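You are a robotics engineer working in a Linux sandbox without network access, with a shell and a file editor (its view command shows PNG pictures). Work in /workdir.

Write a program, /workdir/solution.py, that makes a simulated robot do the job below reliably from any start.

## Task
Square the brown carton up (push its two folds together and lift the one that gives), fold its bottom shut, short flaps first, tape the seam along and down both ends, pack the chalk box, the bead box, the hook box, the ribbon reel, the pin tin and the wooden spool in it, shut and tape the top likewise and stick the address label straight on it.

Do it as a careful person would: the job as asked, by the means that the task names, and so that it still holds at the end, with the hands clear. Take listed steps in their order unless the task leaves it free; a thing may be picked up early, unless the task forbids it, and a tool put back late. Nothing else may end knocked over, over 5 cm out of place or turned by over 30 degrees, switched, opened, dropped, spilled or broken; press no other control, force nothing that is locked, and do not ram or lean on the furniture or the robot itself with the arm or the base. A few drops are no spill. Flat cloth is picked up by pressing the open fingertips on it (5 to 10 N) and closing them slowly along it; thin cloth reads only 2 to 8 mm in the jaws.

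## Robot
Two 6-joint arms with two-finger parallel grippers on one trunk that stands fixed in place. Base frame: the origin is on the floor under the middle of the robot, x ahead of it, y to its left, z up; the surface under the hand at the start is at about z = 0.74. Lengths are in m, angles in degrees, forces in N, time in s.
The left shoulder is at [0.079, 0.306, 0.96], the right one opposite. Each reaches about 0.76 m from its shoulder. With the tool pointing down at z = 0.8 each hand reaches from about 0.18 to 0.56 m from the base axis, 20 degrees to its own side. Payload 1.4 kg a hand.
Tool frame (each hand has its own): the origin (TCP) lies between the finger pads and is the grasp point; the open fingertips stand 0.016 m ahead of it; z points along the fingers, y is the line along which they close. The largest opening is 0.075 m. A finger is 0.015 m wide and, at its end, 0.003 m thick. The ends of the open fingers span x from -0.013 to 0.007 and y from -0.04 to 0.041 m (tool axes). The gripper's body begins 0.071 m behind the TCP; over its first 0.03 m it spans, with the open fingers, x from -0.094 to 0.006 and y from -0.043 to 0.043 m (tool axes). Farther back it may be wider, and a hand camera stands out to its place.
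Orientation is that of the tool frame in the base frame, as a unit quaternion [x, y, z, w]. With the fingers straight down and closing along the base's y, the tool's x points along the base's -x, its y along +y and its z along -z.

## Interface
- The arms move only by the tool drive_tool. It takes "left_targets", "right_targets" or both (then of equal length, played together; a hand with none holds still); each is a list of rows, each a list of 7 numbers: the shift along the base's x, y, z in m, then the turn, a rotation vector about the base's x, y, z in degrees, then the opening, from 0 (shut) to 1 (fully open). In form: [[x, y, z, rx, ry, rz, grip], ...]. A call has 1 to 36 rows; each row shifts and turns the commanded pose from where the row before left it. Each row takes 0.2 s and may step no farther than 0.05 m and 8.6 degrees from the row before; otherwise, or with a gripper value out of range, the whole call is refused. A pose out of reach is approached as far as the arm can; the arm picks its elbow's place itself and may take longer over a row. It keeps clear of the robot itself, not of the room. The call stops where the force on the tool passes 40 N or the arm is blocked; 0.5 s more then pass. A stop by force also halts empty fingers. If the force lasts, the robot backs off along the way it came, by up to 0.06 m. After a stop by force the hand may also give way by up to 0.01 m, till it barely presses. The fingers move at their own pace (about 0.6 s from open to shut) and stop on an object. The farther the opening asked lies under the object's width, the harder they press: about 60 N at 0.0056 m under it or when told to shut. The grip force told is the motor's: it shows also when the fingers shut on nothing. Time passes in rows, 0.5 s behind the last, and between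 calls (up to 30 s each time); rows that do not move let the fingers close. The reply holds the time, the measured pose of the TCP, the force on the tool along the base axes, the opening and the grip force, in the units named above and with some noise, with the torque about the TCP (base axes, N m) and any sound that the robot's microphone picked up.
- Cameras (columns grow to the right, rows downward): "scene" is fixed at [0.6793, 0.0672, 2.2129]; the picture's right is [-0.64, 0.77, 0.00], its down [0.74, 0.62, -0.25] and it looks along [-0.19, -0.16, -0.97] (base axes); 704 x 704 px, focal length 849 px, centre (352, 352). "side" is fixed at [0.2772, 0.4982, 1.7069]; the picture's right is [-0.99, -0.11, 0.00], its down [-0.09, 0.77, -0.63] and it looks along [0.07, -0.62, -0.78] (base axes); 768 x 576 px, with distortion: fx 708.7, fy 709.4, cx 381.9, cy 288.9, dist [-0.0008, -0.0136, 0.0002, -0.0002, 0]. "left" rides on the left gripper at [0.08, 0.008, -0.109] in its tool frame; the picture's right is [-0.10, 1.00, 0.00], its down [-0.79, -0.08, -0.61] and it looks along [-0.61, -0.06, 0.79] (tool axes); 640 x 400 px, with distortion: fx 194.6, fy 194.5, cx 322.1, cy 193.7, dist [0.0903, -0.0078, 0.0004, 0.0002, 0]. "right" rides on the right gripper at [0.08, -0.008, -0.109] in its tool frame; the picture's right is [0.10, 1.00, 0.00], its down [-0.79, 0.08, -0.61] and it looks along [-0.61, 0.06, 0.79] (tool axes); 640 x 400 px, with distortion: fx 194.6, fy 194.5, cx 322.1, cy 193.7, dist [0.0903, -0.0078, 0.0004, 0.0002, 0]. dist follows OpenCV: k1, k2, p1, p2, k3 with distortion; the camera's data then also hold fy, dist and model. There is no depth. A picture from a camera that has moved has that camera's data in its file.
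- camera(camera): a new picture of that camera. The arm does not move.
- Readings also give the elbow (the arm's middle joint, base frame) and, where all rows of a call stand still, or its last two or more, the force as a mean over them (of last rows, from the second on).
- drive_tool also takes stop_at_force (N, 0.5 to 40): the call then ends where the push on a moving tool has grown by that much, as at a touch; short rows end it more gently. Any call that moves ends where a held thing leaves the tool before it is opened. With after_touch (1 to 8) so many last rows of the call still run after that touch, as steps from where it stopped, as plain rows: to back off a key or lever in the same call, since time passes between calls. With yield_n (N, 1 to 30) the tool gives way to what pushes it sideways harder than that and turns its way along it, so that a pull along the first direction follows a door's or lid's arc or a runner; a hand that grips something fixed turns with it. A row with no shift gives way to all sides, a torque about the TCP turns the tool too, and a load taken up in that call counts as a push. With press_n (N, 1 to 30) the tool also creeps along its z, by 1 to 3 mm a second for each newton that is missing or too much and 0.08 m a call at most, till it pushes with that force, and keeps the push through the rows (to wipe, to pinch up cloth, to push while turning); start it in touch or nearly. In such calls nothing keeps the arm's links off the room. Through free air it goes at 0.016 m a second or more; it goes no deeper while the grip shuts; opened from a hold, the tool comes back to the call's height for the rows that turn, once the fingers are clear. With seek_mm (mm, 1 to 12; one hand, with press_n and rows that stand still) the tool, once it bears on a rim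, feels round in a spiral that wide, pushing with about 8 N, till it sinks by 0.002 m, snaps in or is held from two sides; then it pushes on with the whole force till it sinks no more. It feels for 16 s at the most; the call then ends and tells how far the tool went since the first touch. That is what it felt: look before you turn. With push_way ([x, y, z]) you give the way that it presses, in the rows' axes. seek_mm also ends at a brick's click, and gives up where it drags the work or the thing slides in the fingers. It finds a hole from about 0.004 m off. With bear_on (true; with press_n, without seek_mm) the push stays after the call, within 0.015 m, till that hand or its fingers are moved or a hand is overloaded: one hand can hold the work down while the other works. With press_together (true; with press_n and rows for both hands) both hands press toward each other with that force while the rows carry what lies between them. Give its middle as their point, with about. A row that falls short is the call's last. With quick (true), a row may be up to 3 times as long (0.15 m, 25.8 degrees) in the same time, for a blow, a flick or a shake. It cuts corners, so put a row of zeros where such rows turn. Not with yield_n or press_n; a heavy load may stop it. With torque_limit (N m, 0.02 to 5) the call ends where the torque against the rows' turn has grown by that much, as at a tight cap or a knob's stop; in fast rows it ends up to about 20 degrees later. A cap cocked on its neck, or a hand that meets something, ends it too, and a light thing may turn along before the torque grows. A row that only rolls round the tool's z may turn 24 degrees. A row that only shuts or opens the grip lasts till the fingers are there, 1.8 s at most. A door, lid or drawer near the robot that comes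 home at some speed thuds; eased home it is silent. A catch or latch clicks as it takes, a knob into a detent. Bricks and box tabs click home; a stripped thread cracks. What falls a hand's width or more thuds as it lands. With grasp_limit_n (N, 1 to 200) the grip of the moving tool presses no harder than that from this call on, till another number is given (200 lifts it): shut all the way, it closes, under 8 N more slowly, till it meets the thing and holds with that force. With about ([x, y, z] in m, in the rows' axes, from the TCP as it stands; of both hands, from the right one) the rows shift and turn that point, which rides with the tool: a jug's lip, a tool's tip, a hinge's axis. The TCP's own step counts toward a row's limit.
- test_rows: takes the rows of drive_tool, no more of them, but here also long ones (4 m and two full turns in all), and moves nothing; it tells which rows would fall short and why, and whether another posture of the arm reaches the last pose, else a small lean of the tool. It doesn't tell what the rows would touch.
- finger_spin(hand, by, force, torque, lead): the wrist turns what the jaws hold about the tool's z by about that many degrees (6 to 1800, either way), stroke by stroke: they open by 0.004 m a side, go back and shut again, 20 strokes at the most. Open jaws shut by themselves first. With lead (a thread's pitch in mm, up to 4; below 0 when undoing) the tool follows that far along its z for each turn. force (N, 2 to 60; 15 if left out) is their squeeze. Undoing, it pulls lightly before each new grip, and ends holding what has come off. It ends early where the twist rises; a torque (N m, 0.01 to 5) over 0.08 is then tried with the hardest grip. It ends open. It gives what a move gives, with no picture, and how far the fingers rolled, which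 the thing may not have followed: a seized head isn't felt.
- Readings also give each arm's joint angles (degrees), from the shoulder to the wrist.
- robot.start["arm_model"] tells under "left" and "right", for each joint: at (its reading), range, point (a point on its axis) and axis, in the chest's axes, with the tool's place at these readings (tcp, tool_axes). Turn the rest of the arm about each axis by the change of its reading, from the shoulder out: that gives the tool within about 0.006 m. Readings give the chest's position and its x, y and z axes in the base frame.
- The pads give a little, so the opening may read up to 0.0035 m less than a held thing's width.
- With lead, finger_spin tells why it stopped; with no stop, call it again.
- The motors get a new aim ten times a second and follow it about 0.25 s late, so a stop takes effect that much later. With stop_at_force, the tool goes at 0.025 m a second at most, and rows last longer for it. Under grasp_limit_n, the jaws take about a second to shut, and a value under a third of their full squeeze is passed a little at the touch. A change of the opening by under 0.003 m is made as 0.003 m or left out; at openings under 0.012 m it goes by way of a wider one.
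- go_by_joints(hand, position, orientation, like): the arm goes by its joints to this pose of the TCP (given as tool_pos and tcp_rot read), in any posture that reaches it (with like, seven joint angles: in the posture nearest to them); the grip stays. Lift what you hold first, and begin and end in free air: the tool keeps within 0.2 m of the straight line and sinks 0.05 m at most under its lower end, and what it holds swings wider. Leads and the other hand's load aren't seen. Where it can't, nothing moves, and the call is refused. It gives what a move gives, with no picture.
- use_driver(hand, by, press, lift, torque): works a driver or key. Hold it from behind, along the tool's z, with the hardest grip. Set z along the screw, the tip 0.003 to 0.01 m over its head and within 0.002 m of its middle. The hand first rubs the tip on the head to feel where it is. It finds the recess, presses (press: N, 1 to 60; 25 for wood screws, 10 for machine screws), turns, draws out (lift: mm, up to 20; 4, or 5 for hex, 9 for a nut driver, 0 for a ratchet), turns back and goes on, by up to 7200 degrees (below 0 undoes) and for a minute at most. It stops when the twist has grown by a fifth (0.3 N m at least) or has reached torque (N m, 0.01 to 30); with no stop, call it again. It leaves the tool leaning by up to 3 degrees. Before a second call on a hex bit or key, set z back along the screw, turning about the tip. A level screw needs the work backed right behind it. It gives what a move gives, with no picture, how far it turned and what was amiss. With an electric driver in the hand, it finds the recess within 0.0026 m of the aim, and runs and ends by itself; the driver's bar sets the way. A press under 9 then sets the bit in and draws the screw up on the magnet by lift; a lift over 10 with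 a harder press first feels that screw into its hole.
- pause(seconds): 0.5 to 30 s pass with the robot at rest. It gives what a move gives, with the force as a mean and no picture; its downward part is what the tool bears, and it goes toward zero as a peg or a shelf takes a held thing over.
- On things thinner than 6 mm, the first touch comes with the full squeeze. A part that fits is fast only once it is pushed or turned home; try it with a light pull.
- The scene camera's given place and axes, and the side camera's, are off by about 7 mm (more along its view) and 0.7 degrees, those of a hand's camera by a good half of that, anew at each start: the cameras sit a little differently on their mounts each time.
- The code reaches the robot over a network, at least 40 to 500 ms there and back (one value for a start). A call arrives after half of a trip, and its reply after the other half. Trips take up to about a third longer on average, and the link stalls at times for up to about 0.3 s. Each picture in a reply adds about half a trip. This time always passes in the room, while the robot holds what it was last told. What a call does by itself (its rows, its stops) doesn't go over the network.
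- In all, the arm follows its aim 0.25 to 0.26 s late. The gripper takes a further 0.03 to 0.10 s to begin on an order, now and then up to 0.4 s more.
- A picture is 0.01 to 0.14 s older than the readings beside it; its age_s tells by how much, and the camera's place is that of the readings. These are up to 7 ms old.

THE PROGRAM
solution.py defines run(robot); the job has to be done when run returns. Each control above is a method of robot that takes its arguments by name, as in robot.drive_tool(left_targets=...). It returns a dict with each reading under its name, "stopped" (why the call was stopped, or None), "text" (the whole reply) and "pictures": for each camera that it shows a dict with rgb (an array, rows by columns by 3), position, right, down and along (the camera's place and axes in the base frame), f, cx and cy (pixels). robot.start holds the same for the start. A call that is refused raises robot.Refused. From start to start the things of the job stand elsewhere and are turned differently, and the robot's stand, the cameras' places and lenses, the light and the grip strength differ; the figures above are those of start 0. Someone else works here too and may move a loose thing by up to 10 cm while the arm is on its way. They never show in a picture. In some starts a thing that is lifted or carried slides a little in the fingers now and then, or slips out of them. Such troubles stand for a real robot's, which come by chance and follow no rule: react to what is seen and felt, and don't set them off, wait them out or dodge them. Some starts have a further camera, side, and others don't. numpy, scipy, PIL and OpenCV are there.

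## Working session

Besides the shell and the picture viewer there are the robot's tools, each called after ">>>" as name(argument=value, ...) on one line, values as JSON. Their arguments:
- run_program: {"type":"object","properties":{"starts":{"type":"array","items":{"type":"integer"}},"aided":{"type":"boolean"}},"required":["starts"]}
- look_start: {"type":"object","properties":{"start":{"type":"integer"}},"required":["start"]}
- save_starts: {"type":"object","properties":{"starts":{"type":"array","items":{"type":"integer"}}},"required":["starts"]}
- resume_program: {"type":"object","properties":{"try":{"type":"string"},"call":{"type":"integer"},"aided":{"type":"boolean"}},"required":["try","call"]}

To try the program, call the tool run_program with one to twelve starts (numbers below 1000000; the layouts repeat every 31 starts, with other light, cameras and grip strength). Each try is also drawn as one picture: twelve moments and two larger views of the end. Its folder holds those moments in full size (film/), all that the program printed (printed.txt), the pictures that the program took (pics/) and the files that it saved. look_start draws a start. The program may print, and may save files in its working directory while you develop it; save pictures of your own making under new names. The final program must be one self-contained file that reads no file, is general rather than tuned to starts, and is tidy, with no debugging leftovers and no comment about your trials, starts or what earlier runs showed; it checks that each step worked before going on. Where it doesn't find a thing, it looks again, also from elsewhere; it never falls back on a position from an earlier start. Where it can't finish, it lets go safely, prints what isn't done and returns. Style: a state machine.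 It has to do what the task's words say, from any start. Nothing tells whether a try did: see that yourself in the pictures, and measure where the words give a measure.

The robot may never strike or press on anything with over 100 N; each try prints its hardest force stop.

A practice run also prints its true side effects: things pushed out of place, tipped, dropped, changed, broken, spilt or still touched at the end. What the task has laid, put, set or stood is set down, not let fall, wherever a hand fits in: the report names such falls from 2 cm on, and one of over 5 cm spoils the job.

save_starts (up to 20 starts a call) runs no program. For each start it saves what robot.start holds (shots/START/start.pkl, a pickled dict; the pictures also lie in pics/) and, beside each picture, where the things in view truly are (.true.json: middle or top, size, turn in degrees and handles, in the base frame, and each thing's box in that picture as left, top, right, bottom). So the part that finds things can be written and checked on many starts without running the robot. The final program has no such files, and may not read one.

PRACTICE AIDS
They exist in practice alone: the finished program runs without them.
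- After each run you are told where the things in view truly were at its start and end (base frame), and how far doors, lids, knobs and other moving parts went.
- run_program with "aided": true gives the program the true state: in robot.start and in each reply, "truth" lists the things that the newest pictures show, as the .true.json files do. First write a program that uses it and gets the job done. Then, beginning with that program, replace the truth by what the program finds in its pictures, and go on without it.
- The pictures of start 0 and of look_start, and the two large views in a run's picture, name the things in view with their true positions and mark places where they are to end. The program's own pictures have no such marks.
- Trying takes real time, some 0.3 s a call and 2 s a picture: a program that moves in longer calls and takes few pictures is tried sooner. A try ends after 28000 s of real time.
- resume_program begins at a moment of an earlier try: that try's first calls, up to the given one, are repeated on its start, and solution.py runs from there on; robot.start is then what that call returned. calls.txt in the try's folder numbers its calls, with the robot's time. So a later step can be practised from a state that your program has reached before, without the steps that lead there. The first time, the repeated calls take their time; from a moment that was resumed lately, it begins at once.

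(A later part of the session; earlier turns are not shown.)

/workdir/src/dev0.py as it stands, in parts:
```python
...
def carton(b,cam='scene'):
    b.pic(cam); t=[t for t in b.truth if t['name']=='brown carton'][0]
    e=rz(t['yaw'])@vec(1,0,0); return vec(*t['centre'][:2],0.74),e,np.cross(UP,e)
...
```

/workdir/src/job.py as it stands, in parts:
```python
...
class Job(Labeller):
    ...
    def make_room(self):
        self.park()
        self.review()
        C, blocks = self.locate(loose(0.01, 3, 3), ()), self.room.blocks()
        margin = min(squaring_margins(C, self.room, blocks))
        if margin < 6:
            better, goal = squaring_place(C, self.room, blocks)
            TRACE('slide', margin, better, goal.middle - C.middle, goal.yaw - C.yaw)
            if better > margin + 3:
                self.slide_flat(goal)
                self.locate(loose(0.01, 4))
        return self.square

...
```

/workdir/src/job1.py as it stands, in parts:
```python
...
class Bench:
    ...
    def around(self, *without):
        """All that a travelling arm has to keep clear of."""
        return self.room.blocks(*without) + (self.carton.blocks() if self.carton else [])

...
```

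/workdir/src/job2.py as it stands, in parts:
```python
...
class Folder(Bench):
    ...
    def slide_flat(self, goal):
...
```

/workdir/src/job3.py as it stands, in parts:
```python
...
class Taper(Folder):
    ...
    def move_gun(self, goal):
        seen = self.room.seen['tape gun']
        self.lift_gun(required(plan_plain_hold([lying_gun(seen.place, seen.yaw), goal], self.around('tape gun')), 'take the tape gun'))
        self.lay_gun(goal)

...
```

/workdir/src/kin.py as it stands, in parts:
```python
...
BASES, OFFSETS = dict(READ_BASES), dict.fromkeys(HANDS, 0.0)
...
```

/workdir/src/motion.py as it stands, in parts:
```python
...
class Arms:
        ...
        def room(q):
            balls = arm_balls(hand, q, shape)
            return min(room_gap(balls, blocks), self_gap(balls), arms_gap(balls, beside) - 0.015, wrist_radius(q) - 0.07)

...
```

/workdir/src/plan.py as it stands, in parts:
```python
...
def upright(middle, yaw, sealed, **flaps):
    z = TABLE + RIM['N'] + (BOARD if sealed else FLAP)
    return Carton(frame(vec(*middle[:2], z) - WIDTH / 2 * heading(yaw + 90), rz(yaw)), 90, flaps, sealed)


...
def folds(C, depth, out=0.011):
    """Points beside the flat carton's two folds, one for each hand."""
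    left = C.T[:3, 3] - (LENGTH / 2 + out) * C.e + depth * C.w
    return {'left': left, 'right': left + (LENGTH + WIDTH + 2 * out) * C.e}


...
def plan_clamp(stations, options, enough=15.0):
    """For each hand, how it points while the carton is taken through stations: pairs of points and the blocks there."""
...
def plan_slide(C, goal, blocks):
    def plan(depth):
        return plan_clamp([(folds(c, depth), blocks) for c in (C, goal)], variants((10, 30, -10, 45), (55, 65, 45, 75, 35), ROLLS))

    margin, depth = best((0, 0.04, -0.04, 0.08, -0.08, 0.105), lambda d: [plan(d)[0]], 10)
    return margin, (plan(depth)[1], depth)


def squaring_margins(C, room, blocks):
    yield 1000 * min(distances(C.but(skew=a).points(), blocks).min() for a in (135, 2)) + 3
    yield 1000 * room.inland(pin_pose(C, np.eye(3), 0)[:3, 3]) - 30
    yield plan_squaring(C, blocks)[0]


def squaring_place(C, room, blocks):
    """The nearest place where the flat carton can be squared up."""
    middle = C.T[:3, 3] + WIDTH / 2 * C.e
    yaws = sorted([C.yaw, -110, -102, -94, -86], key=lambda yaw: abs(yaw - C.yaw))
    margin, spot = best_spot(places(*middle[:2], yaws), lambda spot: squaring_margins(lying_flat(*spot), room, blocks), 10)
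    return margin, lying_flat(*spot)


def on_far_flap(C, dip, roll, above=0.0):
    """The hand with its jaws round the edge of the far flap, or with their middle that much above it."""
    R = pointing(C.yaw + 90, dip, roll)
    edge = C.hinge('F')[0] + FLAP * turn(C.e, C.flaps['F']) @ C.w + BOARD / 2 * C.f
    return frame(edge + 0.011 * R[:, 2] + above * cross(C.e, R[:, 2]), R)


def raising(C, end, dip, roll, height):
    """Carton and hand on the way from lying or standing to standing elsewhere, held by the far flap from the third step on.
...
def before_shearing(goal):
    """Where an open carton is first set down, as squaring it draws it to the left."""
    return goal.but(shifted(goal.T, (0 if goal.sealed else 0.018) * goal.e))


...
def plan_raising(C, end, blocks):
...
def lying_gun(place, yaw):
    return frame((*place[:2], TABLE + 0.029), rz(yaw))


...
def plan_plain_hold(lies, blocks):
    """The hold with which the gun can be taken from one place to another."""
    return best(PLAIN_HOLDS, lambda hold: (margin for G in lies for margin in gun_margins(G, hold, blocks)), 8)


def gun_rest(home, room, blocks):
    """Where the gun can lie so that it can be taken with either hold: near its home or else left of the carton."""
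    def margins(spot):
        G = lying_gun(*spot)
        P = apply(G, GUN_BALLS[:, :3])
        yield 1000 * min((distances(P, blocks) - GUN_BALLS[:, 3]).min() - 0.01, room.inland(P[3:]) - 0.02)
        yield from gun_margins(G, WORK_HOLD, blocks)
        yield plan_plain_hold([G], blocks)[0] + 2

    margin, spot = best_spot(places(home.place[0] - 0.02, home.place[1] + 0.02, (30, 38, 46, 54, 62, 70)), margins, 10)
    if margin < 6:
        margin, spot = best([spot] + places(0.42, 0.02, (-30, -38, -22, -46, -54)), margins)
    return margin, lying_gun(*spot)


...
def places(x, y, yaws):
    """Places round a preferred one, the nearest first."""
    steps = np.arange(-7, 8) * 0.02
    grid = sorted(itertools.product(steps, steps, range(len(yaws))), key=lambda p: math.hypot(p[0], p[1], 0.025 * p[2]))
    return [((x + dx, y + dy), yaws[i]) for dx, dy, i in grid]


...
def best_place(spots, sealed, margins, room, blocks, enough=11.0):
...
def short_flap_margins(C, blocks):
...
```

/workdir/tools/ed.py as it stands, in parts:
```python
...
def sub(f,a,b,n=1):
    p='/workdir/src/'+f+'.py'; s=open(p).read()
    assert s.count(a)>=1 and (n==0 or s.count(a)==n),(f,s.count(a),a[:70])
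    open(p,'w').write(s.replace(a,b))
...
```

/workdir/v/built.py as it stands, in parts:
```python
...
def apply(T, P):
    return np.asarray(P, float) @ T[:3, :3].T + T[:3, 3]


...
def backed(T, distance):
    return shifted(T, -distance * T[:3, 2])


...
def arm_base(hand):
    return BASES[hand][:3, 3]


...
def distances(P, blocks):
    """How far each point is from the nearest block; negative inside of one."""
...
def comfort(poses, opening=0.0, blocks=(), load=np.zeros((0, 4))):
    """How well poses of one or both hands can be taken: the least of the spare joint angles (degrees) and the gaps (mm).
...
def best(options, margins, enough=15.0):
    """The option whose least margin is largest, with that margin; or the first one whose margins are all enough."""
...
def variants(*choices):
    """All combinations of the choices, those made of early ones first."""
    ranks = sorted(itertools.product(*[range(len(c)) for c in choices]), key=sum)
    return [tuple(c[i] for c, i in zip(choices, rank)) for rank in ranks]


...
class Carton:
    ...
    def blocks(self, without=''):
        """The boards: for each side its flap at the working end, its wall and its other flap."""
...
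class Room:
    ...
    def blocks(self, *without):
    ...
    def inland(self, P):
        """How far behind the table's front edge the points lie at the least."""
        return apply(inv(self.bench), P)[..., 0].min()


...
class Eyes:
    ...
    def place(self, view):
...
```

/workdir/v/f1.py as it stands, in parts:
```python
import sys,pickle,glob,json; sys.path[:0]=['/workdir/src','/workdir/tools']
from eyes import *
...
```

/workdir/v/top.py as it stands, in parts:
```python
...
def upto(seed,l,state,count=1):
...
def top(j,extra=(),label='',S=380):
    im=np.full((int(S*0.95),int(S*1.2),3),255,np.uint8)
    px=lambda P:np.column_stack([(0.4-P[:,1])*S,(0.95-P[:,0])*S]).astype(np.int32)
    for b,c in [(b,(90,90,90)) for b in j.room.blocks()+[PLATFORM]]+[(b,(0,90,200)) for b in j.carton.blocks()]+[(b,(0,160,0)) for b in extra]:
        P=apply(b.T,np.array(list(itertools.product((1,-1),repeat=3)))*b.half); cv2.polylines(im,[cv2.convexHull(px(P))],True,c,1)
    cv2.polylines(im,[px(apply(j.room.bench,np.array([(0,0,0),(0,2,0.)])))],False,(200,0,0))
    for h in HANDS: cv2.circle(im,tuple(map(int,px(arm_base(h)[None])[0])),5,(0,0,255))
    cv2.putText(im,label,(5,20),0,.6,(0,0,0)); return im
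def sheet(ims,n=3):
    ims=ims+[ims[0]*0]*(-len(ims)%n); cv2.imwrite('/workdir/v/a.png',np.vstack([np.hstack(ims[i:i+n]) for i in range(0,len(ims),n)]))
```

```bash
cd /workdir; cat src/harness.py tools/sol.sh tools/tr.sh tools/build.py tools/dr.sh; cat src/room.py
```

```text
"""dev harness: counts calls, checkpoints, logs fits against the truth"""
import sys,pickle,time,traceback,builtins,os,resource
sys.path.insert(0,'/workdir/src')
import job as J, vision, find
from job import *
np.set_printoptions(suppress=True,linewidth=200)
class Spy:
    def __init__(s,robot,n=0): s.r=robot; s.n=n; s.start=robot.start; s.Refused=robot.Refused; s.truth={}; s.fresh={}; s.t=0; s.pics=0
    def __getattr__(s,k):
        if k.startswith('__') or k=='r': raise AttributeError(k)
        def call(**kw):
            r=getattr(s.r,k)(**kw); s.n+=1; s.t=r.get('time_s',s.t)
            if k=='camera':
                s.pics+=1; new={t['name'].replace('brown carton','C'):t for t in r.get('truth') or []}; s.truth.update(new); s.fresh.update(new); s.lastpic=(s.pics,kw['camera'])
                r['pictures'][kw['camera']]['id']=s.pics
            else:
                pickle.dump((s.n,k,kw,{a:b for a,b in r.items() if a not in('pictures','truth','text')}),open('calls.pkl','ab'))
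                s.fresh={}; f=sys._getframe(1); w=[]
                while f and len(w)<12: w.append('%s:%d'%(f.f_code.co_name,f.f_lineno)) if 'job' in f.f_code.co_filename else None; f=f.f_back
                extra=[l for l in r['text'].split('\n') if not l.startswith(('left_','right_','time','chest')) and 'joints allow' not in l]
                open('log.txt','a').write('%d t%.0f %s %s %s\n'%(s.n,s.t,'<'.join(w[:2]),' '.join('%s%d %s F%s w%.4f'%(h[0].upper(),len(kw[h+'_targets']),r[h+'_tool_pos'],r[h+'_force'],r[h+'_grip_width']) for h in HANDS if h+'_targets' in kw),' '.join(extra)[:200]))
            return r
        return call
    def __reduce__(s): return (int,())
def short(k): return k[2:].replace(' flap','').replace(' bottom','B').replace(' top','T').replace('front','f').replace('back','b').replace('left','l').replace('right','r')
def told(spy,C=None):
    t=spy.fresh; o=[]
    if 'C' in t:
        c=t['C']; o.append('%s y%s t%s'%(np.round((C.T[:3,3]+(WIDTH*C.g+BOARD/2*C.f if C.sealed else -BOARD/2*C.f)-c['centre'])*1000).astype(int) if C else c['centre'],c.get('yaw'),c.get('tilt')))
    w=[x['now'] if 'back' not in k else 180-x['now'] for k,x in t.items() if 'wall' in k and 'now' in x]
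    if w: o.append('sk%.0f'%w[0])
    o+=['%s%.0f'%(short(k),x['now']) for k,x in sorted(t.items()) if 'flap' in k and abs(x['now'])>0.9]
    return ' '.join(o)
def main(robot,resume=None,state=None,stop=None):
    real=builtins.print
    def quiet(*a,**k):
        t=' '.join(map(str,a)); open('trace.txt','a').write(t+'\n')
        if t.startswith(('Trouble','Done','Not done','While','CRASH')): real(('@%d '%SPY.n+t.replace('Trouble in ',''))[:700 if t[0]=='C' else 110])
        if t.startswith('END'): real(t[:40])
    builtins.print=quiet
    if resume:
        run,n=resume.split('/'); import glob
        job,name=pickle.load(open(glob.glob(f'/workdir/runs/{run}*/state_{n}.pkl')[0],'rb')); spy=Spy(robot,int(n)); job.arms.robot=job.eyes.robot=spy; BASES.update({h:job.arms.truing[h].base@READ_BASES[h] for h in HANDS}); OFFSETS.update({h:job.arms.truing[h].offsets for h in HANDS})
    else: spy=Spy(robot); job=Job(spy); name='survey'
    builtins.SPY=spy
    for k,v in dict(slippery=[],packed=[],held=None,label=None,labelled=False,guesses=[],seams=1,relays=0).items(): job.__dict__.setdefault(k,v)
    job.__dict__.setdefault('fallen',set()); job.__dict__.setdefault('bumps',[])
    if isinstance(job.packed,list): job.packed={n:slot_blocks(n,SLOTS[n]) for n in job.packed}
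    for n,s in [*job.room.seen.items(),('tape gun',job.gun_home)]: s and s.__dict__.setdefault('kind',n)
    job.troubles=(Trouble,robot.Refused)
    builtins.BLAME=lambda: print('   at call',spy.n,'<'.join('%s:%d'%(f.name,f.lineno) for f in traceback.extract_tb(sys.exc_info()[2])[:0:-1]))
    class Done(BaseException): pass
    def check(job,st):
        tr=job.troubles; job.troubles=None; pickle.dump((job,st.__name__),open('state_%d.pkl'%spy.n,'wb')); job.troubles=tr; print('==',st.__name__,'call',spy.n,'t%.0f'%spy.t,'cpu%.0f'%time.process_time())
        if stop and stop(job,st.__name__): raise Done
    builtins.CHECKPOINT=check
    def peek(job,cam='scene'):
        spy.camera(camera=cam); g=spy.fresh.get('red tape gun'); x=''
        if g and job.hold is not None:
            G=job.arms.pose('right')@inv(job.hold); x='gun err(uvw) %s y%s t%s | est y%.0f t%.0f'%(np.round((apply(inv(G),g['centre'])-(.0937,.0165,0))*1000).astype(int),g.get('yaw'),g.get('tilt'),azimuth(G[:3,0]),math.degrees(math.acos(G[2,2])))
        print('  peek@%d'%spy.n,told(spy,job.carton),x)
    builtins.PEEK=peek
    vi=View.__init__
    def vinit(s,p): vi(s,p); s.id=p.get('id')
    View.__init__=vinit
    fi=Fit.__init__
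    def finit(s,shape,spread,views,*a):
        fi(s,shape,spread,views,*a); C=s.shape
        pickle.dump((spy.n,shape,spread,[(v.id,v.T,v.hidden,v.spread,v.pivot) for v in views],C,s.moves,dict(spy.fresh)),open('fits.pkl','ab'))
        if spread[0]>1e-5: print('  fit@%d %s (%.3f %.3f %.0f) sk%.0f %s sup%.2f n%d |'%(spy.n,''.join(v.camera[0] for v in views),*C.middle[:2],C.yaw,C.skew,' '.join('%s%.0f'%kv for kv in C.flaps.items() if abs(kv[1])>0.9),s.support,s.found),told(spy,C))
    Fit.__init__=finit
    import job1
    cal=job1.calibrate
    def cal2(S,m): r=cal(S,m); print('  cal',np.round(r[2]).astype(int),np.round(twist(r[1],m),3)); return r
    job1.calibrate=cal2
    se=find.search
    def search2(view,name,*a,**k):
        S=se(view,name,*a,**k); base=next((n for n in ITEMS if name.startswith(n)),name); t=spy.truth.get({'label':'address label','stuck label':'address label','hanging label':'address label','tape gun':'red tape gun'}.get(name,base))
        e=t and np.round((S.place-(vec(*t['centre'])+(rz(t['yaw'])@vec(-.0937,-.0165,0) if name=='tape gun' else 0)))[:2]*1000).astype(int)
        pickle.dump((spy.n,name,a,k,(view.id,view.T,view.hidden,view.spread,view.pivot),S,t),open('finds.pkl','ab'))
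        if name!=base and S.score<0.55: pass
        elif S.score<0.7 and name!='rod block' or view.camera!='scene' or (t and np.abs(e).max()>5 and name!='rod block'): print('  see@%d'%spy.n,name,view.camera,'%.2f'%S.score,e,t and STENCILS[name].period and round(wrap(S.yaw-t['yaw'],STENCILS[name].period)))
        return S
    for m in list(sys.modules.values()):
        if getattr(m,'search',None) is se: m.search=search2
    try: job.run(getattr(job,state or name) if not callable(state) else type(job.run)(state,job))
    except Done: pass
    except Exception:
        print('CRASH',''.join(traceback.format_exc().splitlines(True)[-7:]))
    for c in ('scene','left','right'): spy.camera(camera=c)
    print('END call',spy.n,'t%.0f'%spy.t,'cpu%.0f'%time.process_time(),'mem%d'%(resource.getrusage(0).ru_maxrss/1024),told(spy))
#!/bin/bash
# sol.sh [resume] [state] [stop state]
q(){ if [ -z "$1" -o "$1" = - ]; then echo None; else echo "'$1'"; fi; }
cat > /workdir/solution.py <<X
import sys; sys.path.insert(0,'/workdir/src')
def run(robot):
    import harness; harness.main(robot,$(q $1),$(q $2),lambda job,name: name==$(q $3))
X
#!/bin/bash
# tr.sh RUN_start from to : trace and log between two calls
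python3 - "$@" <<'X'
import sys,re,glob
d=glob.glob('/workdir/runs/%s_start%s'%tuple(sys.argv[1].split('/')))[0]; a,b=int(sys.argv[2]),int(sys.argv[3]); rows=[]; n=0; mode=(sys.argv[4:]or['tl'])[0]
if 't' in mode:
  for i,l in enumerate(open(d+'/trace.txt')):
    m=re.search(r'(?:@|call )(\d+)',l)
    if m: n=int(m[1])
    if a<=n<=b: rows.append((n+0.5,i,l.rstrip()[:170]))
if 'l' in mode:
  for l in open(d+'/log.txt'):
    n=int(l.split()[0])
    if a<=n<=b: rows.append((n,0,re.sub(r' t\d+','',l.rstrip(),count=1).replace(', ',' ').replace('the force on the tool changed by as much as was asked','FORCE').split('; the comm')[0][:190]))
for r in sorted(rows): print(r[2])
X
"""concatenates src into a self-contained file"""
import ast,sys,re
CHAIN='kin body carton vision calib find room plan motion eyes job1 job2 job3 job4 job5 job'.split()
DEV={'TRACE','PEEK','CHECKPOINT','BLAME'}
out=[open('/workdir/src/head.txt').read().rstrip('\n')]
for m in CHAIN:
    s=open(f'/workdir/src/{m}.py').read(); L=s.split('\n'); drop=set()
    for n in ast.walk(ast.parse(s)):
        dev=isinstance(n,ast.Expr) and isinstance(n.value,ast.Call) and getattr(n.value.func,'id','') in DEV
        dev|=isinstance(n,ast.FunctionDef) and n.name in DEV
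        dev|=isinstance(n,ast.ImportFrom) and n.module in CHAIN
        if dev: drop|=set(range(n.lineno-1,n.end_lineno))
    out.append('\n'.join(l for i,l in enumerate(L) if i not in drop and not l.endswith('# dev')).strip('\n'))
s=out[0]+'\n\n'+'\n\n\n'.join(out[1:])+'\n'
s=re.sub(r'\n{4,}','\n\n\n',s)
ast.parse(s)
assert not re.search('|'.join(DEV),s)
dest=sys.argv[1] if len(sys.argv)>1 else '/workdir/v/built.py'
open(dest,'w').write(s)
# unused names
T=ast.parse(s); import collections
use=collections.Counter(n.id for n in ast.walk(T) if isinstance(n,ast.Name) and isinstance(n.ctx,ast.Load))+collections.Counter(n.attr for n in ast.walk(T) if isinstance(n,ast.Attribute) and isinstance(n.ctx,ast.Load))
for n in ast.walk(T):
    if isinstance(n,(ast.FunctionDef,ast.ClassDef)) and not use[n.name] and not n.name.startswith('__'): print('unused def',n.name)
    if isinstance(n,ast.Attribute) and isinstance(n.ctx,ast.Store) and not use[n.attr]: print('unused attr',n.attr)
    if isinstance(n,ast.FunctionDef):
        u={x.id for x in ast.walk(n) if isinstance(x,ast.Name) and isinstance(x.ctx,ast.Load)}
        for x in {x.id for x in ast.walk(n) if isinstance(x,ast.Name) and isinstance(x.ctx,ast.Store)}|{a.arg for a in n.args.args}:
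            if x not in u and x not in('_','self'): print('unused in',n.name,x)
for n in T.body:
    if isinstance(n,ast.Assign):
        for x in ast.walk(n.targets[0]):
            if isinstance(x,ast.Name) and not use[x.id]: print('unused const',x.id)
print(dest,s.count('\n'),'lines; longest',max(map(len,s.split('\n'))))
#!/bin/bash
# dr.sh seed layouts... : dry runs, prints only those with remarks
export OMP_NUM_THREADS=1 OPENBLAS_NUM_THREADS=1; s=$1; shift; L=(${@:-$(seq 0 30)}); A=(); B=()
for i in ${!L[@]}; do if ((i%2)); then A+=(${L[i]}); else B+=(${L[i]}); fi; done
python3 /workdir/v/dry.py $s ${A[@]} > /tmp/d0.txt 2>&1 & python3 /workdir/v/dry.py $s ${B[@]} > /tmp/d1.txt 2>&1; wait
cat /tmp/d0.txt /tmp/d1.txt | grep -v "lifts[0-9]*  | Done" | sed 's/there is no room to/NR/g; s/required:[0-9]*<req:[0-9]*<//g; s/Trouble in //g' | cut -c1-330
from find import *


# ---------------------------------------------------------------- the room

def item_blocks(kind, place, yaw, raised=0.0):
    size = vec(*SIZES[kind]) + raised * UP
    if STENCILS[kind].period:
        return [standing(place, yaw, size)]
    return [standing(place, a, size * (1, 0.414, 1)) for a in (0, 45, 90, 135)]


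class Room:
    """What has been seen on the bench, and the blocks that the arms have to keep clear of.

    The bench's frame has its origin at the table's front edge, where the side wall meets it."""

    LANDMARKS = {'tape gun': frame((0.122, 0.133, 0), rz(8)), 'rod block': frame((0.257, 0.983, 0))}

    def __init__(self):
        self.seen = {}
        self.bench = None

    def anchor(self):
        """Places the bench by the landmarks that were seen."""
        names = [n for n in self.LANDMARKS if n in self.seen]
        seen, known = [self.seen[n].T for n in names], [self.LANDMARKS[n] for n in names]
        yaw = azimuth(seen[-1][:3, 0]) - azimuth(known[-1][:3, 0])
        spans = [(poses[-1] - poses[0])[:2, 3] for poses in (seen, known)]
        agree = len(names) == 2 and abs(np.linalg.norm(spans[0]) - np.linalg.norm(spans[1])) < 0.025
        if agree and abs(azimuth(spans[0]) - azimuth(spans[1]) - yaw) < 6:
            yaw = azimuth(spans[0]) - azimuth(spans[1])
        self.bench = frame(seen[-1][:3, 3] - rz(yaw) @ known[-1][:3, 3], rz(yaw))
        self.bench[2, 3] = TABLE

    def shapes(self, name):
        T = frame((*self.seen[name].place[:2], TABLE), rz(self.seen[name].yaw))
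        if name == 'sheet':
            return [Block(T @ frame(R=ry(-58)) @ frame((0.146, 0, -0.03)), (0.15, 0.21, 0.033))]
        if name in ITEMS:
            return item_blocks(self.seen[name].kind, T[:3, 3], self.seen[name].yaw)
        parts = {'tape gun': [((0.01, 0), (0.13, 0.022, 0.056)), ((0.128, 0.026), (0.1, 0.1, 0.058)),
                              ((0.21, -0.015), (0.075, 0.07, 0.058))],
                 'label': [((0, 0.027), (0.12, 0.118, 0.075)), ((0, -0.03), (0.076, 0.054, 0.075))]}
        parts['feeder'] = parts['label']
        return [standing(apply(T, (*p, 0)), self.seen[name].yaw, size) for p, size in parts[name]]

    def blocks(self, *without):
        if self.bench is None:
            return [standing(p, 0, size) for p, size in (((0.6, 0), (0.85, 2, 0.1)), ((0.5, -0.81), (2, 0.5, 2)),
                                                         ((0.9, 0), (0.5, 2, 0.27)), ((0.8, 0.6), (0.55, 0.95, 0.24)))]
        fixtures = [((0.0, -0.25), (3.0, 0.5, 2.0)), ((0.94, 0.5), (0.5, 3.0, 2.0)),
                    ((0.257, 0.983), (0.24, 0.052, 0.03)), ((0.24, 0.983), (0.18, 0.012, 0.105)),
                    ((0.347, 0.983), (0.045, 0.035, 0.23)), ((0.067, 1.27), (0.03, 0.6, 0.035)),
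                    ((0.25, 1.4), (0.22, 0.7, 0.12)), ((0.58, 1.3), (0.25, 0.54, 0.27))]
        blocks = [standing(apply(self.bench, (*p, 0)), azimuth(self.bench[:3, 0]), size) for p, size in fixtures]
        return blocks + [b for name in self.seen if name not in (*without, 'rod block') for b in self.shapes(name)]

    def inland(self, P):
        """How far behind the table's front edge the points lie at the least."""
        return apply(inv(self.bench), P)[..., 0].min()
```

```bash
cd /workdir; cat v/dry.py v/top.py; cat src/body.py
```

```text
"""kinematic dry run: dry.py [-v] seed layouts..."""
import sys,time,builtins,traceback; sys.path[:0]=['/workdir/src','/workdir/v']
import kin; V='-v' in sys.argv; A=[a for a in sys.argv[1:] if a!='-v']
NOTES=[]
def TR(*a):
    if V: print('   ',*[np.round(x,3) if isinstance(x,(float,np.ndarray)) else x for x in a])
kin.TRACE=TR
from job import *
import job as J,job2,job3,job4,job5,job1
from rooms import room,flat
class Bot:
    class Refused(Exception): pass
    def __init__(s): s.T={h:chain(READ_BASES[h],vec(18*SIDE[h],7,103,70,0,0))[-1] for h in HANDS}; s.w=dict.fromkeys(HANDS,.075); s.obj=dict.fromkeys(HANDS,0); s.t=0
    def pause(s,**k):
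        r=dict(stopped=None,text='')
        for h in HANDS: r.update({h+'_tool_pos':s.T[h][:3,3],h+'_tcp_rot':Rot.from_matrix(s.T[h][:3,:3]).as_quat(),h+'_grip_width':s.w[h],h+'_force':[0,0,0]})
        return r
    def drive_tool(s,**k):
        for h in HANDS:
            for r in k.get(h+'_targets',[]):
                s.T[h]=frame(s.T[h][:3,3]+r[:3],spin(r[3:6])@s.T[h][:3,:3]); s.t+=.2
                if r[6]>0: s.obj[h]=0
                s.w[h]=max(r[6]*OPEN,s.obj[h])
        s.t+=.8; return s.pause()
class Dry(Job):
    def survey(s):
        s.arms.true_up({h:Truing(h,s.rng.normal(size=23)*(seed>0)) for h in HANDS}); s.room=room(s.lay); s.carton=flat(s.lay); s.gun_home=s.room.seen['tape gun']; s.eyes.scene_eye=vec(.68,.07,2.2)
        s.arms.feel=lambda h,step,trail:(s.arms.shift(h,3*step),s.arms.tip(h)[2]+(0.004 if step[:2].any() else -0.002))[1]
        g=s.arms.grip
        def grip(h,o,**k):
            if o==0: s.arms.robot.obj[h]=s.wide
            g(h,o,**k)
        s.arms.grip=grip; s.park(); return s.clear_bench
    def locate(s,spread,watchers=HANDS,cameras=(),guesses=()):
        for h in watchers: s.eyes.watch(h,s.carton.middle,.16,s.around()) or NOTES.append('nowatch')
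        if len(guesses)==2 and guesses[1].f[2]<-0.08 and abs(guesses[1].w[2])>.5: s.carton=guesses[1]
        elif watchers: d=np.zeros(11); d[[0,1,5]]=s.rng.normal(size=3)*(.004,.004,1.2)*(seed>0); s.carton=s.carton.nudged(d)
        if s.carton.flaps['N']==88: s.carton=s.carton.but(**SHUT)
        return s.carton
    def review(s): pass
    def note(s,*a): pass
    def approach(s,h,n,hover,o): s.go(h,hover(s.room.seen[n]),o); s.wide=0.021 if 'gun' in n else s.wide; return s.room.seen[n]
    def pinch(s,h,f): s.wide=.0035; Job.pinch(s,h,f)
    def lift_item(s,n,take): s.wide=girth(s.room.seen[n].kind,take[1]); s.lifts+=1; Job.lift_item(s,n,take)
    def strips(s): return [5]
    def peel(s): s.wide=0; Job.peel(s)
    def views_of_label(s,p): yield type('V',(),dict(camera=''))
    def find_label(s): return label_place(s.carton)
job5.search_hanging=lambda v,L:(1,np.eye(4))
rq=job2.required
def req(plan,what):
    if plan[0]<4 and what!='take an item': NOTES.append('%s %.0f'%(what,plan[0]))
    return rq(plan,what)
for m in (J,job2,job3,job4,job5): m.required=req
builtins.PEEK=lambda *a:None
builtins.BLAME=lambda: print('     at','<'.join('%s:%d'%(f.name,f.lineno) for f in traceback.extract_tb(sys.exc_info()[2])[:1:-1]))
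def CP(j,st):
    t=time.process_time(); 
    if t-j.t>12: NOTES.append('cpu %s %.0f'%(j.st,t-j.t))
    j.t,j.st=t,st.__name__; V and print('==',st.__name__)
builtins.CHECKPOINT=CP
J.TRIES=4
def make(l):
    j=Dry(Bot()); j.lay=l; j.rng=np.random.default_rng(seed*100+l); j.lifts=0; j.t=time.process_time(); return j
seed=int(A[0]) if A else 0
if __name__=='__main__':
  for l in map(int,A[1:]):
    t=time.process_time(); NOTES.clear(); j=make(l); out=[]; real=builtins.print
    if not V: builtins.print=lambda *a:out.append(' '.join(map(str,a)))
    try: j.run(j.survey)
    except Exception: out.append(''.join(traceback.format_exc().splitlines(True)[-5:]))
    builtins.print=real
    print(l,'t%.0f cpu%.0f lifts%d'%(j.arms.robot.t,time.process_time()-t,j.lifts),'; '.join(dict.fromkeys(NOTES)),'|',' '.join(o.strip()[:20 if o.startswith('Not') else 500] for o in dict.fromkeys(out)),flush=True)
import sys; sys.argv=sys.argv[:1]
import dry; from dry import *
def upto(seed,l,state,count=1):
    dry.seed=seed; j=make(l); c=[0]
    class D(BaseException): pass
    def cp(j,st):
        c[0]+=st.__name__==state
        if c[0]>=count: raise D
    builtins.CHECKPOINT=cp
    try: j.run(j.survey)
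    except D: pass
    return j
def top(j,extra=(),label='',S=380):
    im=np.full((int(S*0.95),int(S*1.2),3),255,np.uint8)
    px=lambda P:np.column_stack([(0.4-P[:,1])*S,(0.95-P[:,0])*S]).astype(np.int32)
    for b,c in [(b,(90,90,90)) for b in j.room.blocks()+[PLATFORM]]+[(b,(0,90,200)) for b in j.carton.blocks()]+[(b,(0,160,0)) for b in extra]:
        P=apply(b.T,np.array(list(itertools.product((1,-1),repeat=3)))*b.half); cv2.polylines(im,[cv2.convexHull(px(P))],True,c,1)
    cv2.polylines(im,[px(apply(j.room.bench,np.array([(0,0,0),(0,2,0.)])))],False,(200,0,0))
    for h in HANDS: cv2.circle(im,tuple(map(int,px(arm_base(h)[None])[0])),5,(0,0,255))
    cv2.putText(im,label,(5,20),0,.6,(0,0,0)); return im
def sheet(ims,n=3):
    ims=ims+[ims[0]*0]*(-len(ims)%n); cv2.imwrite('/workdir/v/a.png',np.vstack([np.hstack(ims[i:i+n]) for i in range(0,len(ims),n)]))
from kin import *


# ---------------------------------------------------------------- room and clearances

class Block:
    """A box in the room, given by the frame of its middle and its half sizes. Fingers may touch it if it is work."""

    def __init__(self, T, half, work=False):
        self.T, self.half, self.work = T, np.asarray(half, float), work
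        self.rows = np.column_stack([T[:3, :3].T, -T[:3, 3] @ T[:3, :3], self.half])


def distances(P, blocks):
    """How far each point is from the nearest block; negative inside of one."""
    if not blocks:
        return np.ones(len(P))
    rows = np.array([b.rows for b in blocks])
    d = np.abs(rows[:, :, :3] @ P.T + rows[:, :, 3:4]) - rows[:, :, 4:]
    return (np.sqrt((np.maximum(d, 0) ** 2).sum(axis=1)) + np.minimum(d.max(axis=1), 0)).min(axis=0)


def standing(p, yaw, size):
    """A box of the given size that stands on the table at p."""
    return Block(frame((p[0], p[1], TABLE + size[2] / 2), rz(yaw)), np.asarray(size) / 2)


PLATFORM = Block(frame((-0.1, 0, 0.8)), (0.255, 0.47, 0.115))
FINGER = np.array([[0.0, 0.0015, 0.012, 0.004], [-0.002, 0.002, 0.0, 0.005], [-0.004, 0.003, -0.016, 0.007],
                   [-0.004, 0.006, -0.036, 0.009], [-0.026, 0.005, -0.04, 0.009], [-0.007, 0.011, -0.06, 0.013],
                   [-0.034, 0.011, -0.06, 0.013], [-0.062, 0.008, -0.066, 0.011], [-0.087, 0.004, -0.073, 0.01]])
PALM = np.array([[x, y, -0.089, 0.021] for x in (-0.013, -0.044, -0.075) for y in (-0.025, 0.025)]
                + [[-0.044, 0, -0.118, 0.032], [-0.044, 0, -0.15, 0.033], [0.0, 0, -0.108, 0.01],
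                   [0.03, 0, -0.113, 0.01], [0.055, 0, -0.118, 0.01], [0.089, 0, -0.126, 0.028]])
FINGERS = np.array([row * (1, s, 1, 1) for row in FINGER for s in (1, -1)])
TIP, TOUCHING, OPEN = vec(0, 0, 0.016), 12, 0.075


def tipped(p, R):
    """The tool pose that has the fingertips at p."""
    return frame(p - R @ TIP, R)


def hand_balls(opening):
    """Balls (x, y, z, radius) that fill the hand; the first TOUCHING of them are the fingers."""
    return np.vstack([FINGERS + np.sign(FINGERS) * (0, opening / 2, 0, 0), PALM])


def arm_balls(hand, q, shape):
    """Balls of the hand's shape and of the arm's links in the base frame."""
    shoulder, elbow, pitch, yaw, tool = chain(BASES[hand], q)
    s, e, p = shoulder[:3, 3], elbow[:3, 3], pitch[:3, 3]
    bend = apply(elbow, (0.04, 0, FORE[1]))
    links = [(*yaw[:3, 3], 0.036), (*apply(yaw, (0, 0, 0.058)), 0.038), (*p, 0.043)]
    links += [(*(p + (bend - p) * t), r) for t, r in ((0.25, 0.042), (0.5, 0.044), (0.75, 0.058), (1.0, 0.07))]
    links += [(*e, 0.052)] + [(*(s + (e - s) * t), 0.04) for t in (0.75, 0.5, 0.25)] + [(*s, 0.058)]
    return np.vstack([np.column_stack([apply(tool, shape[:, :3]), shape[:, 3]]), links])


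def room_gap(balls, blocks):
    """The least distance between the balls and the table or any of the blocks."""
    P, r = balls[:, :3], balls[:, 3]
    return (np.minimum(P[:, 2] - TABLE, distances(P, blocks)) - r).min()


def self_gap(balls):
    """The least distance between an arm's outer part and the platform or its own upper arm."""
    outer, upper = balls[:-9], balls[-3:]
    return min((distances(outer[:, :3], [PLATFORM]) - outer[:, 3]).min(), arms_gap(outer, upper))


def arms_gap(a, b):
    d = np.linalg.norm(a[:, None, :3] - b[None, :, :3], axis=2)
    return (d - a[:, None, 3] - b[None, :, 3]).min()


def comfort(poses, opening=0.0, blocks=(), load=np.zeros((0, 4))):
    """How well poses of one or both hands can be taken: the least of the spare joint angles (degrees) and the gaps (mm).

    The fingers may touch the table and the work. The load is the right hand's."""
    joints = {hand: ik(hand, T) for hand, T in poses.items()}
    least = min(spare(hand, q) for hand, q in joints.items())
    if least < 0:
        return least - 30
    shape = hand_balls(opening)
    arms = [arm_balls(hand, q, shape if hand == 'left' else np.vstack([shape, load])) for hand, q in joints.items()]
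    gaps = [min(self_gap(balls) - 0.008, room_gap(balls[TOUCHING:], blocks)) for balls in arms]
    fingers = np.vstack([balls[:TOUCHING] for balls in arms])
    gaps.append(2 * (distances(fingers[:, :3], [b for b in blocks if not b.work]) - fingers[:, 3]).min())
    if len(arms) == 2:
        gaps.append(arms_gap(*arms) - 0.018)
    return min(least, 1000 * min(gaps))


def best(options, margins, enough=15.0):
    """The option whose least margin is largest, with that margin; or the first one whose margins are all enough."""
    top = (-math.inf, None)
    for option in options:
        least = math.inf
        for margin in margins(option):
            least = min(least, margin)
            if least <= top[0]:
                break
        else:
            top = (least, option)
            if least >= enough:
                break
    return top


def variants(*choices):
    """All combinations of the choices, those made of early ones first."""
    ranks = sorted(itertools.product(*[range(len(c)) for c in choices]), key=sum)
    return [tuple(c[i] for c, i in zip(choices, rank)) for rank in ranks]
```

```bash
cd /workdir/v; export OMP_NUM_THREADS=1 OPENBLAS_NUM_THREADS=1; cat > t8.py <<'X'
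from top import *
ims=[]
for seed,l in ((2,8),(3,27),(0,8)):
    j=upto(seed,l,'make_room'); C=j.carton; b=j.room.blocks()
    print(l,'margins',np.round(list(squaring_margins(C,j.room,b))),C.yaw)
    for without in ((),('tape gun',)):
        b=j.room.blocks(*without)
        m,goal=squaring_place(C,j.room,b); print(without,'goal',round(m,1),np.round(goal.middle-C.middle,3),goal.yaw)
        for d in (0,.04,.06,.08,.105,-.04,-.08):
            print('  ',d,[round(plan_clamp([(folds(c, d), b) for c in cs], variants((10, 30, -10, 45, 60,-30), (55, 65, 45, 75, 35), ROLLS))[0]) for cs in ([C],[goal],[C,goal])],end='')
        print()
        if not without: ims.append(top(j,goal.blocks(),str(l)))
sheet(ims)
X
python3 t8.py
```

```text
8 margins [  7.  15. -91.] -65.0
() goal 11.3 [-0.02  0.    0.  ] -94.0
   0 [-30, 19, -30]   0.04 [-15, 20, -15]   0.06 [2, 19, 2]   0.08 [0, 22, 0]   0.105 [-2, 25, -2]   -0.04 [-30, 17, -33]   -0.08 [-120, 19, -120]
('tape gun',) goal 12.6 [0. 0. 0.] -86.0
   0 [-30, 17, -30]   0.04 [13, 16, 13]   0.06 [19, 22, 19]   0.08 [27, 20, 27]   0.105 [17, 24, 17]   -0.04 [-30, 19, -30]   -0.08 [-120, 16, -120]
27 margins [-10.  29.  -6.] -80.0
() goal 3.0 [0.02 0.   0.  ] -94.0
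   0 [15, 17, 15]   0.04 [16, 17, 16]   0.06 [21, 16, 17]   0.08 [16, 23, 16]   0.105 [20, 23, 17]   -0.04 [17, 16, 14]   -0.08 [16, 8, 8]
('tape gun',) goal 11.1 [ 0.02 -0.04  0.  ] -102.0
   0 [17, 16, 17]   0.04 [16, 17, 16]   0.06 [19, 16, 18]   0.08 [21, 18, 17]   0.105 [21, 24, 11]   -0.04 [18, 14, 14]   -0.08 [17, 1, 1]
8 margins [  7.  15. -87.] -65.0
() goal 11.0 [-0.02  0.    0.  ] -94.0
   0 [1, 19, 1]   0.04 [11, 20, 11]   0.06 [12, 24, 12]   0.08 [0, 25, 0]   0.105 [-2, 30, -2]   -0.04 [-2, 16, -2]   -0.08 [-74, 20, -74]
('tape gun',) goal 13.0 [ 0.   -0.02  0.  ] -86.0
   0 [4, 18, 4]   0.04 [21, 16, 21]   0.06 [29, 23, 29]   0.08 [20, 20, 20]   0.105 [22, 24, 22]   -0.04 [0, 20, 0]   -0.08 [-74, 17, -74]
```

View /workdir/v/a.png

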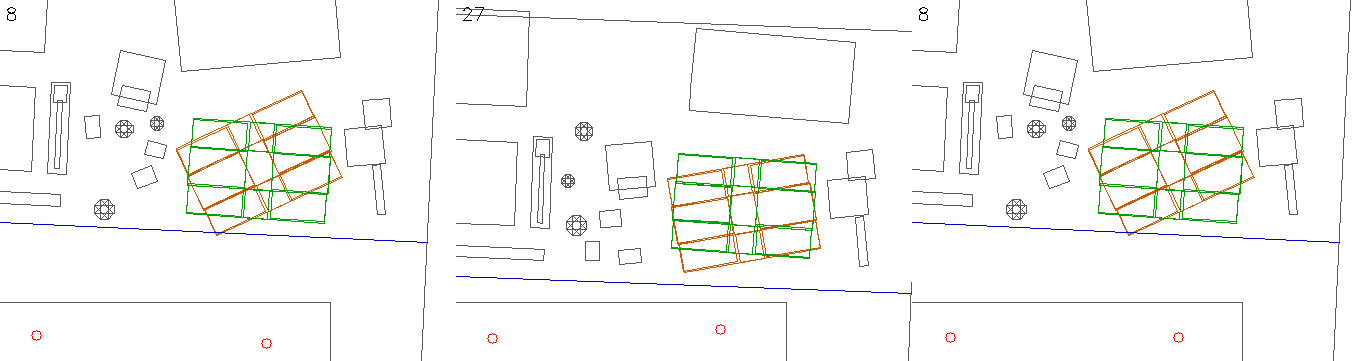

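```bash
cd /workdir; cat > /tmp/e.py <<'X'
import sys; sys.path.insert(0,'/workdir/tools')
from ed import *
sub('plan','''def gun_rest(home, room, blocks):
    """Where the gun can lie so that it can be taken with either hold: near its home or else left of the carton."""
    def margins(spot):
        G = lying_gun(*spot)
        P = apply(G, GUN_BALLS[:, :3])
        yield 1000 * min((distances(P, blocks) - GUN_BALLS[:, 3]).min() - 0.01, room.inland(P[3:]) - 0.02)
''','''def gun_gap(G, blocks):
    return 1000 * (distances(apply(G, GUN_BALLS[:, :3]), blocks) - GUN_BALLS[:, 3]).min()


def gun_room(G, room, blocks):
    return min(gun_gap(G, blocks) - 10, 1000 * room.inland(apply(G, GUN_BALLS[3:, :3])) - 20)


def gun_aside(seen, C, room, blocks):
    """Where the gun can be put so that it leaves more room beside the flat carton."""
    def margins(spot):
        G = lying_gun(*spot)
        yield min(gun_room(G, room, blocks), gun_gap(G, C.blocks()) / 7)
        yield plan_plain_hold([G, lying_gun(seen.place, seen.yaw)], blocks)[0]

    margin, spot = best(places(*seen.place[:2], seen.yaw + vec(0, -10, -20, 10)), margins, 10)
    return margin, lying_gun(*spot)


def gun_rest(home, room, blocks):
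    """Where the gun can lie so that it can be taken with either hold: near its home or else left of the carton."""
    def margins(spot):
        G = lying_gun(*spot)
        yield gun_room(G, room, blocks)
''')
sub('plan','best((0, 0.04, -0.04, 0.08, -0.08, 0.105)','best((0, 0.04, -0.04, 0.06, 0.08, -0.08, 0.105)')
sub('job','''            if better > margin + 3:
                self.slide_flat(goal)
''','''            gun = self.room.seen['tape gun']
            if min(better, plan_slide(C, goal, blocks)[0]) < 6 and gun_gap(lying_gun(gun.place, gun.yaw), C.blocks()) < 50:
                further, aside = gun_aside(gun, C, self.room, self.around('tape gun'))
                if further > 8:
                    self.move_gun(aside)
                    return self.make_room
            if better > margin + 3:
                self.slide_flat(goal)
''')
X
cat tools/ed.py | head -20; python3 /tmp/e.py; time tools/dr.sh 2 8 27;  tools/dr.sh 3 8 27
```

```text
"""usage: from ed import sub"""
def sub(f,a,b,n=1):
    p='/workdir/src/'+f+'.py'; s=open(p).read()
    assert s.count(a)>=1 and (n==0 or s.count(a)==n),(f,s.count(a),a[:70])
    open(p,'w').write(s.replace(a,b))
def span(f,a,z,b):
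    """replace from a up to (not including) z; z=None: to the end"""
    p='/workdir/src/'+f+'.py'; s=open(p).read(); assert s.count(a)==1,(f,s.count(a),a)
    i=s.index(a); j=len(s) if z is None else s.index(z,i+len(a))
    open(p,'w').write(s[:i]+b+s[j:])
8 t1480 cpu11 lifts12 square the carton -31; press the short flaps 3; crease a short flap 2 | square: NR square the carton at open_up:83 Done.
8 t195 cpu20 lifts0 stand the carton up -22; stand the carton up -24 | stand: NR stand the carton up at spot:79 Not done: shutting a
real	0m12.122s
user	0m23.817s
sys	0m0.064s
```

```bash
cd /workdir/v; export OMP_NUM_THREADS=1 OPENBLAS_NUM_THREADS=1; python3 dry.py -v 2 8 | head -20 | cut -c1-150; python3 dry.py -v 3 8 | head -22 | cut -c1-150; cat > t8.py <<'X'
from top import *
ims=[]
for seed,l in ((2,8),(3,8)):
    j=upto(seed,l,'stand'); C=j.carton; b=j.room.blocks(); print(arm_base('right'),arm_base('left'),OFFSETS)
    ims.append(top(j,(),str(l)))
    m,goal=best_place(FOLDING_SPOTS,False,short_flap_margins,j.room,b); print(m,goal.middle,goal.yaw,C.middle,C.yaw)
    for o in variants((30, 37, 44), (-90, 90), (0.02,)):
        st=raising(C,before_shearing(goal),*o)
        print(o,[round(comfort({'right':T},0,b)) for T in [backed(st[0][1],.035)]+[T for c,T in st]])
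sheet(ims)
X
python3 t8.py
```

```text
== survey
== clear_bench
== make_room
    slide -90.819 11.313 [-0.02  0.    0.  ] -29.0
== make_room
    slide -90.819 12.591 [0. 0. 0.] -21.0
    table left -0.0 -0.0
    table right 0.0 0.0
== square
Trouble in square: there is no room to square the carton
     at required:12<req:53<open_up:83
== make_room
    slide -72.792 12.157 [0. 0. 0.] -0.86
    table left -0.0 -0.0
    table right 0.0 0.0
== square
    table right -0.0 -0.0
    table left -0.0 -0.0
    rise 0.004
== stand
== survey
== clear_bench
== make_room
    slide -90.618 10.487 [-0.02  0.    0.  ] -29.0
== make_room
    slide -90.618 13.912 [0. 0. 0.] -21.0
    table left -0.0 -0.0
    table right 0.0 0.0
== square
    table right 0.0 0.0
    table left -0.0 -0.0
    rise 0.004
== stand
    goal [ 0.447 -0.23   0.866] -83.0
    raise (30, -90, 0.02)
== stand
Trouble in stand: there is no room to stand the carton up
     at required:12<req:53<spot:79
== stand
Trouble in stand: there is no room to stand the carton up
     at required:12<req:53<spot:79
== stand
Trouble in square: there is no room to square the carton
     at required:12<req:53<open_up:83
[ 0.045 -0.301  0.964] [0.066 0.305 0.959] {'left': array([-0.111, -0.505, -0.553,  1.882, -1.206, -1.147]), 'right': array([ 0.476,  1.03 , -0.576, -3.726, -1.032,  0.373])}
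10.78523269776696 [ 0.46  -0.216  0.866] -81.0 [ 0.511 -0.216  0.818] -86.75325199774707
(30, -90, 0.02) [13, 17, 30, 37, 37, 35, 21, 7, 5]
(30, 90, 0.02) [8, 12, 26, 27, 29, 34, 21, 7, 5]
(37, -90, 0.02) [20, 22, 37, 38, 37, 35, 21, 7, 5]
(37, 90, 0.02) [15, 17, 27, 27, 29, 34, 21, 7, 5]
(44, -90, 0.02) [27, 28, 41, 39, 37, 35, 21, 7, 5]
(44, 90, 0.02) [22, 24, 27, 27, 29, 34, 21, 7, 5]
[ 0.051 -0.302  0.956] [0.06  0.296 0.956] {'left': array([ 0.473,  0.205, -0.594,  0.101, -0.002,  1.398]), 'right': array([-0.886, -0.289, -0.479, -1.115,  1.53 ,  0.812])}
10.785232697767157 [ 0.453 -0.196  0.866] -83.0 [ 0.521 -0.222  0.818] -86.63919223728908
(30, -90, 0.02) [14, 18, 32, 36, 37, 38, 21, 8, 7]
(30, 90, 0.02) [10, 14, 28, 29, 29, 31, 22, 9, 8]
(37, -90, 0.02) [21, 23, 38, 37, 37, 38, 21, 8, 7]
(37, 90, 0.02) [17, 19, 29, 29, 29, 31, 22, 9, 8]
(44, -90, 0.02) [28, 30, 40, 38, 37, 38, 21, 8, 7]
(44, 90, 0.02) [24, 26, 29, 29, 29, 31, 22, 9, 8]Traceback (most recent call last):
  File "/workdir/v/dry.py", line 73, in <module>
    print(l,'t%.0f cpu%.0f lifts%d'%(j.arms.robot.t,time.process_time()-t,j.lifts),'; '.join(dict.fromkeys(NOTES)),'|',' '.join(o.strip()[:20 if o.startswith('Not') else 500] for o in dict.fromkeys(out)),flush=True)
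    ~~~~~^^^^^^^^^^^^^^^^^^^^^^^^^^^^^^^^^^^^^^^^^^^^^^^^^^^^^^^^^^^^^^^^^^^^^^^^^^^^^^^^^^^^^^^^^^^^^^^^^^^^^^^^^^^^^^^^^^^^^^^^^^^^^^^^^^^^^^^^^^^^^^^^^^^^^^^^^^^^^^^^^^^^^^^^^^^^^^^^^^^^^^^^^^^^^^^^^^^^^^^^^^^^^^
BrokenPipeError: [Errno 32] Broken pipe
Exception ignored on flushing sys.stdout:
BrokenPipeError: [Errno 32] Broken pipe
```

```bash
cd /workdir/v; export OMP_NUM_THREADS=1 OPENBLAS_NUM_THREADS=1; cat > t8.py <<'X'
from top import *
j=upto(3,8,'stand',2); C=j.carton; b=j.room.blocks()
print(C.middle,C.yaw,C.skew,np.round(list(short_flap_margins(C,b))))
m,goal=best_place(FOLDING_SPOTS,False,short_flap_margins,j.room,b); print(m,goal.middle,goal.yaw,np.round(list(short_flap_margins(goal,b))))
for o in variants((30,), (-90, 90), (0.02,)):
    st=raising(C,before_shearing(goal),*o)
    print(o,[round(comfort({'right':T},0,b)) for T in [backed(st[0][1],.035)]+[T for c,T in st]])
for dip in (79,72,65,58): print(dip,[round(comfort({'right':backed(on_far_flap(C,dip,-90),x)},0,b)) for x in (0,.035)])
for x in (.42,.43,.44,.45,.46,.47):
    print(x,[round(min(short_flap_margins(upright((x,y),-83,False),b))) for y in (-.17,-.19,-.21,-.23,-.25)],[round(plan_raising(upright((.44,-.2),-83,False),before_shearing(upright((x,y),-83,False)),b)[0]) for y in (-.17,-.19,-.21,-.23,-.25)])
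X
python3 t8.py
```

```text
[ 0.449 -0.249  0.866] -84.81310785969364 90.0 [-2. 37. 10. 11. 11. 11. 11.]
10.785232697767157 [ 0.453 -0.196  0.866] -83.0 [32. 41. 14. 11. 11. 11. 11.]
(30, -90, 0.02) [-33, 7, 7, 7, 10, 21, 21, 8, 6]
(30, 90, 0.02) [-31, 8, 8, 8, 11, 22, 22, 9, 8]
79 [7, -33]
72 [21, 14]
65 [34, 28]
58 [35, 35]
0.42 [11, 11, 11, 11, 11] [-26, -26, -26, -26, -26]
0.43 [11, 11, 11, 11, 11] [-26, -26, -26, -26, -26]
0.44 [11, 11, 11, 11, 7] [-26, -26, -26, -26, -26]
0.45 [10, 11, 11, 11, -3] [-27, -26, -26, -26, -26]
0.46 [8, 10, 11, 11, -90] [-33, -31, -30, -29, -29]
0.47 [6, 8, 10, 2, -90] [-116, -116, -116, -116, -33]
```

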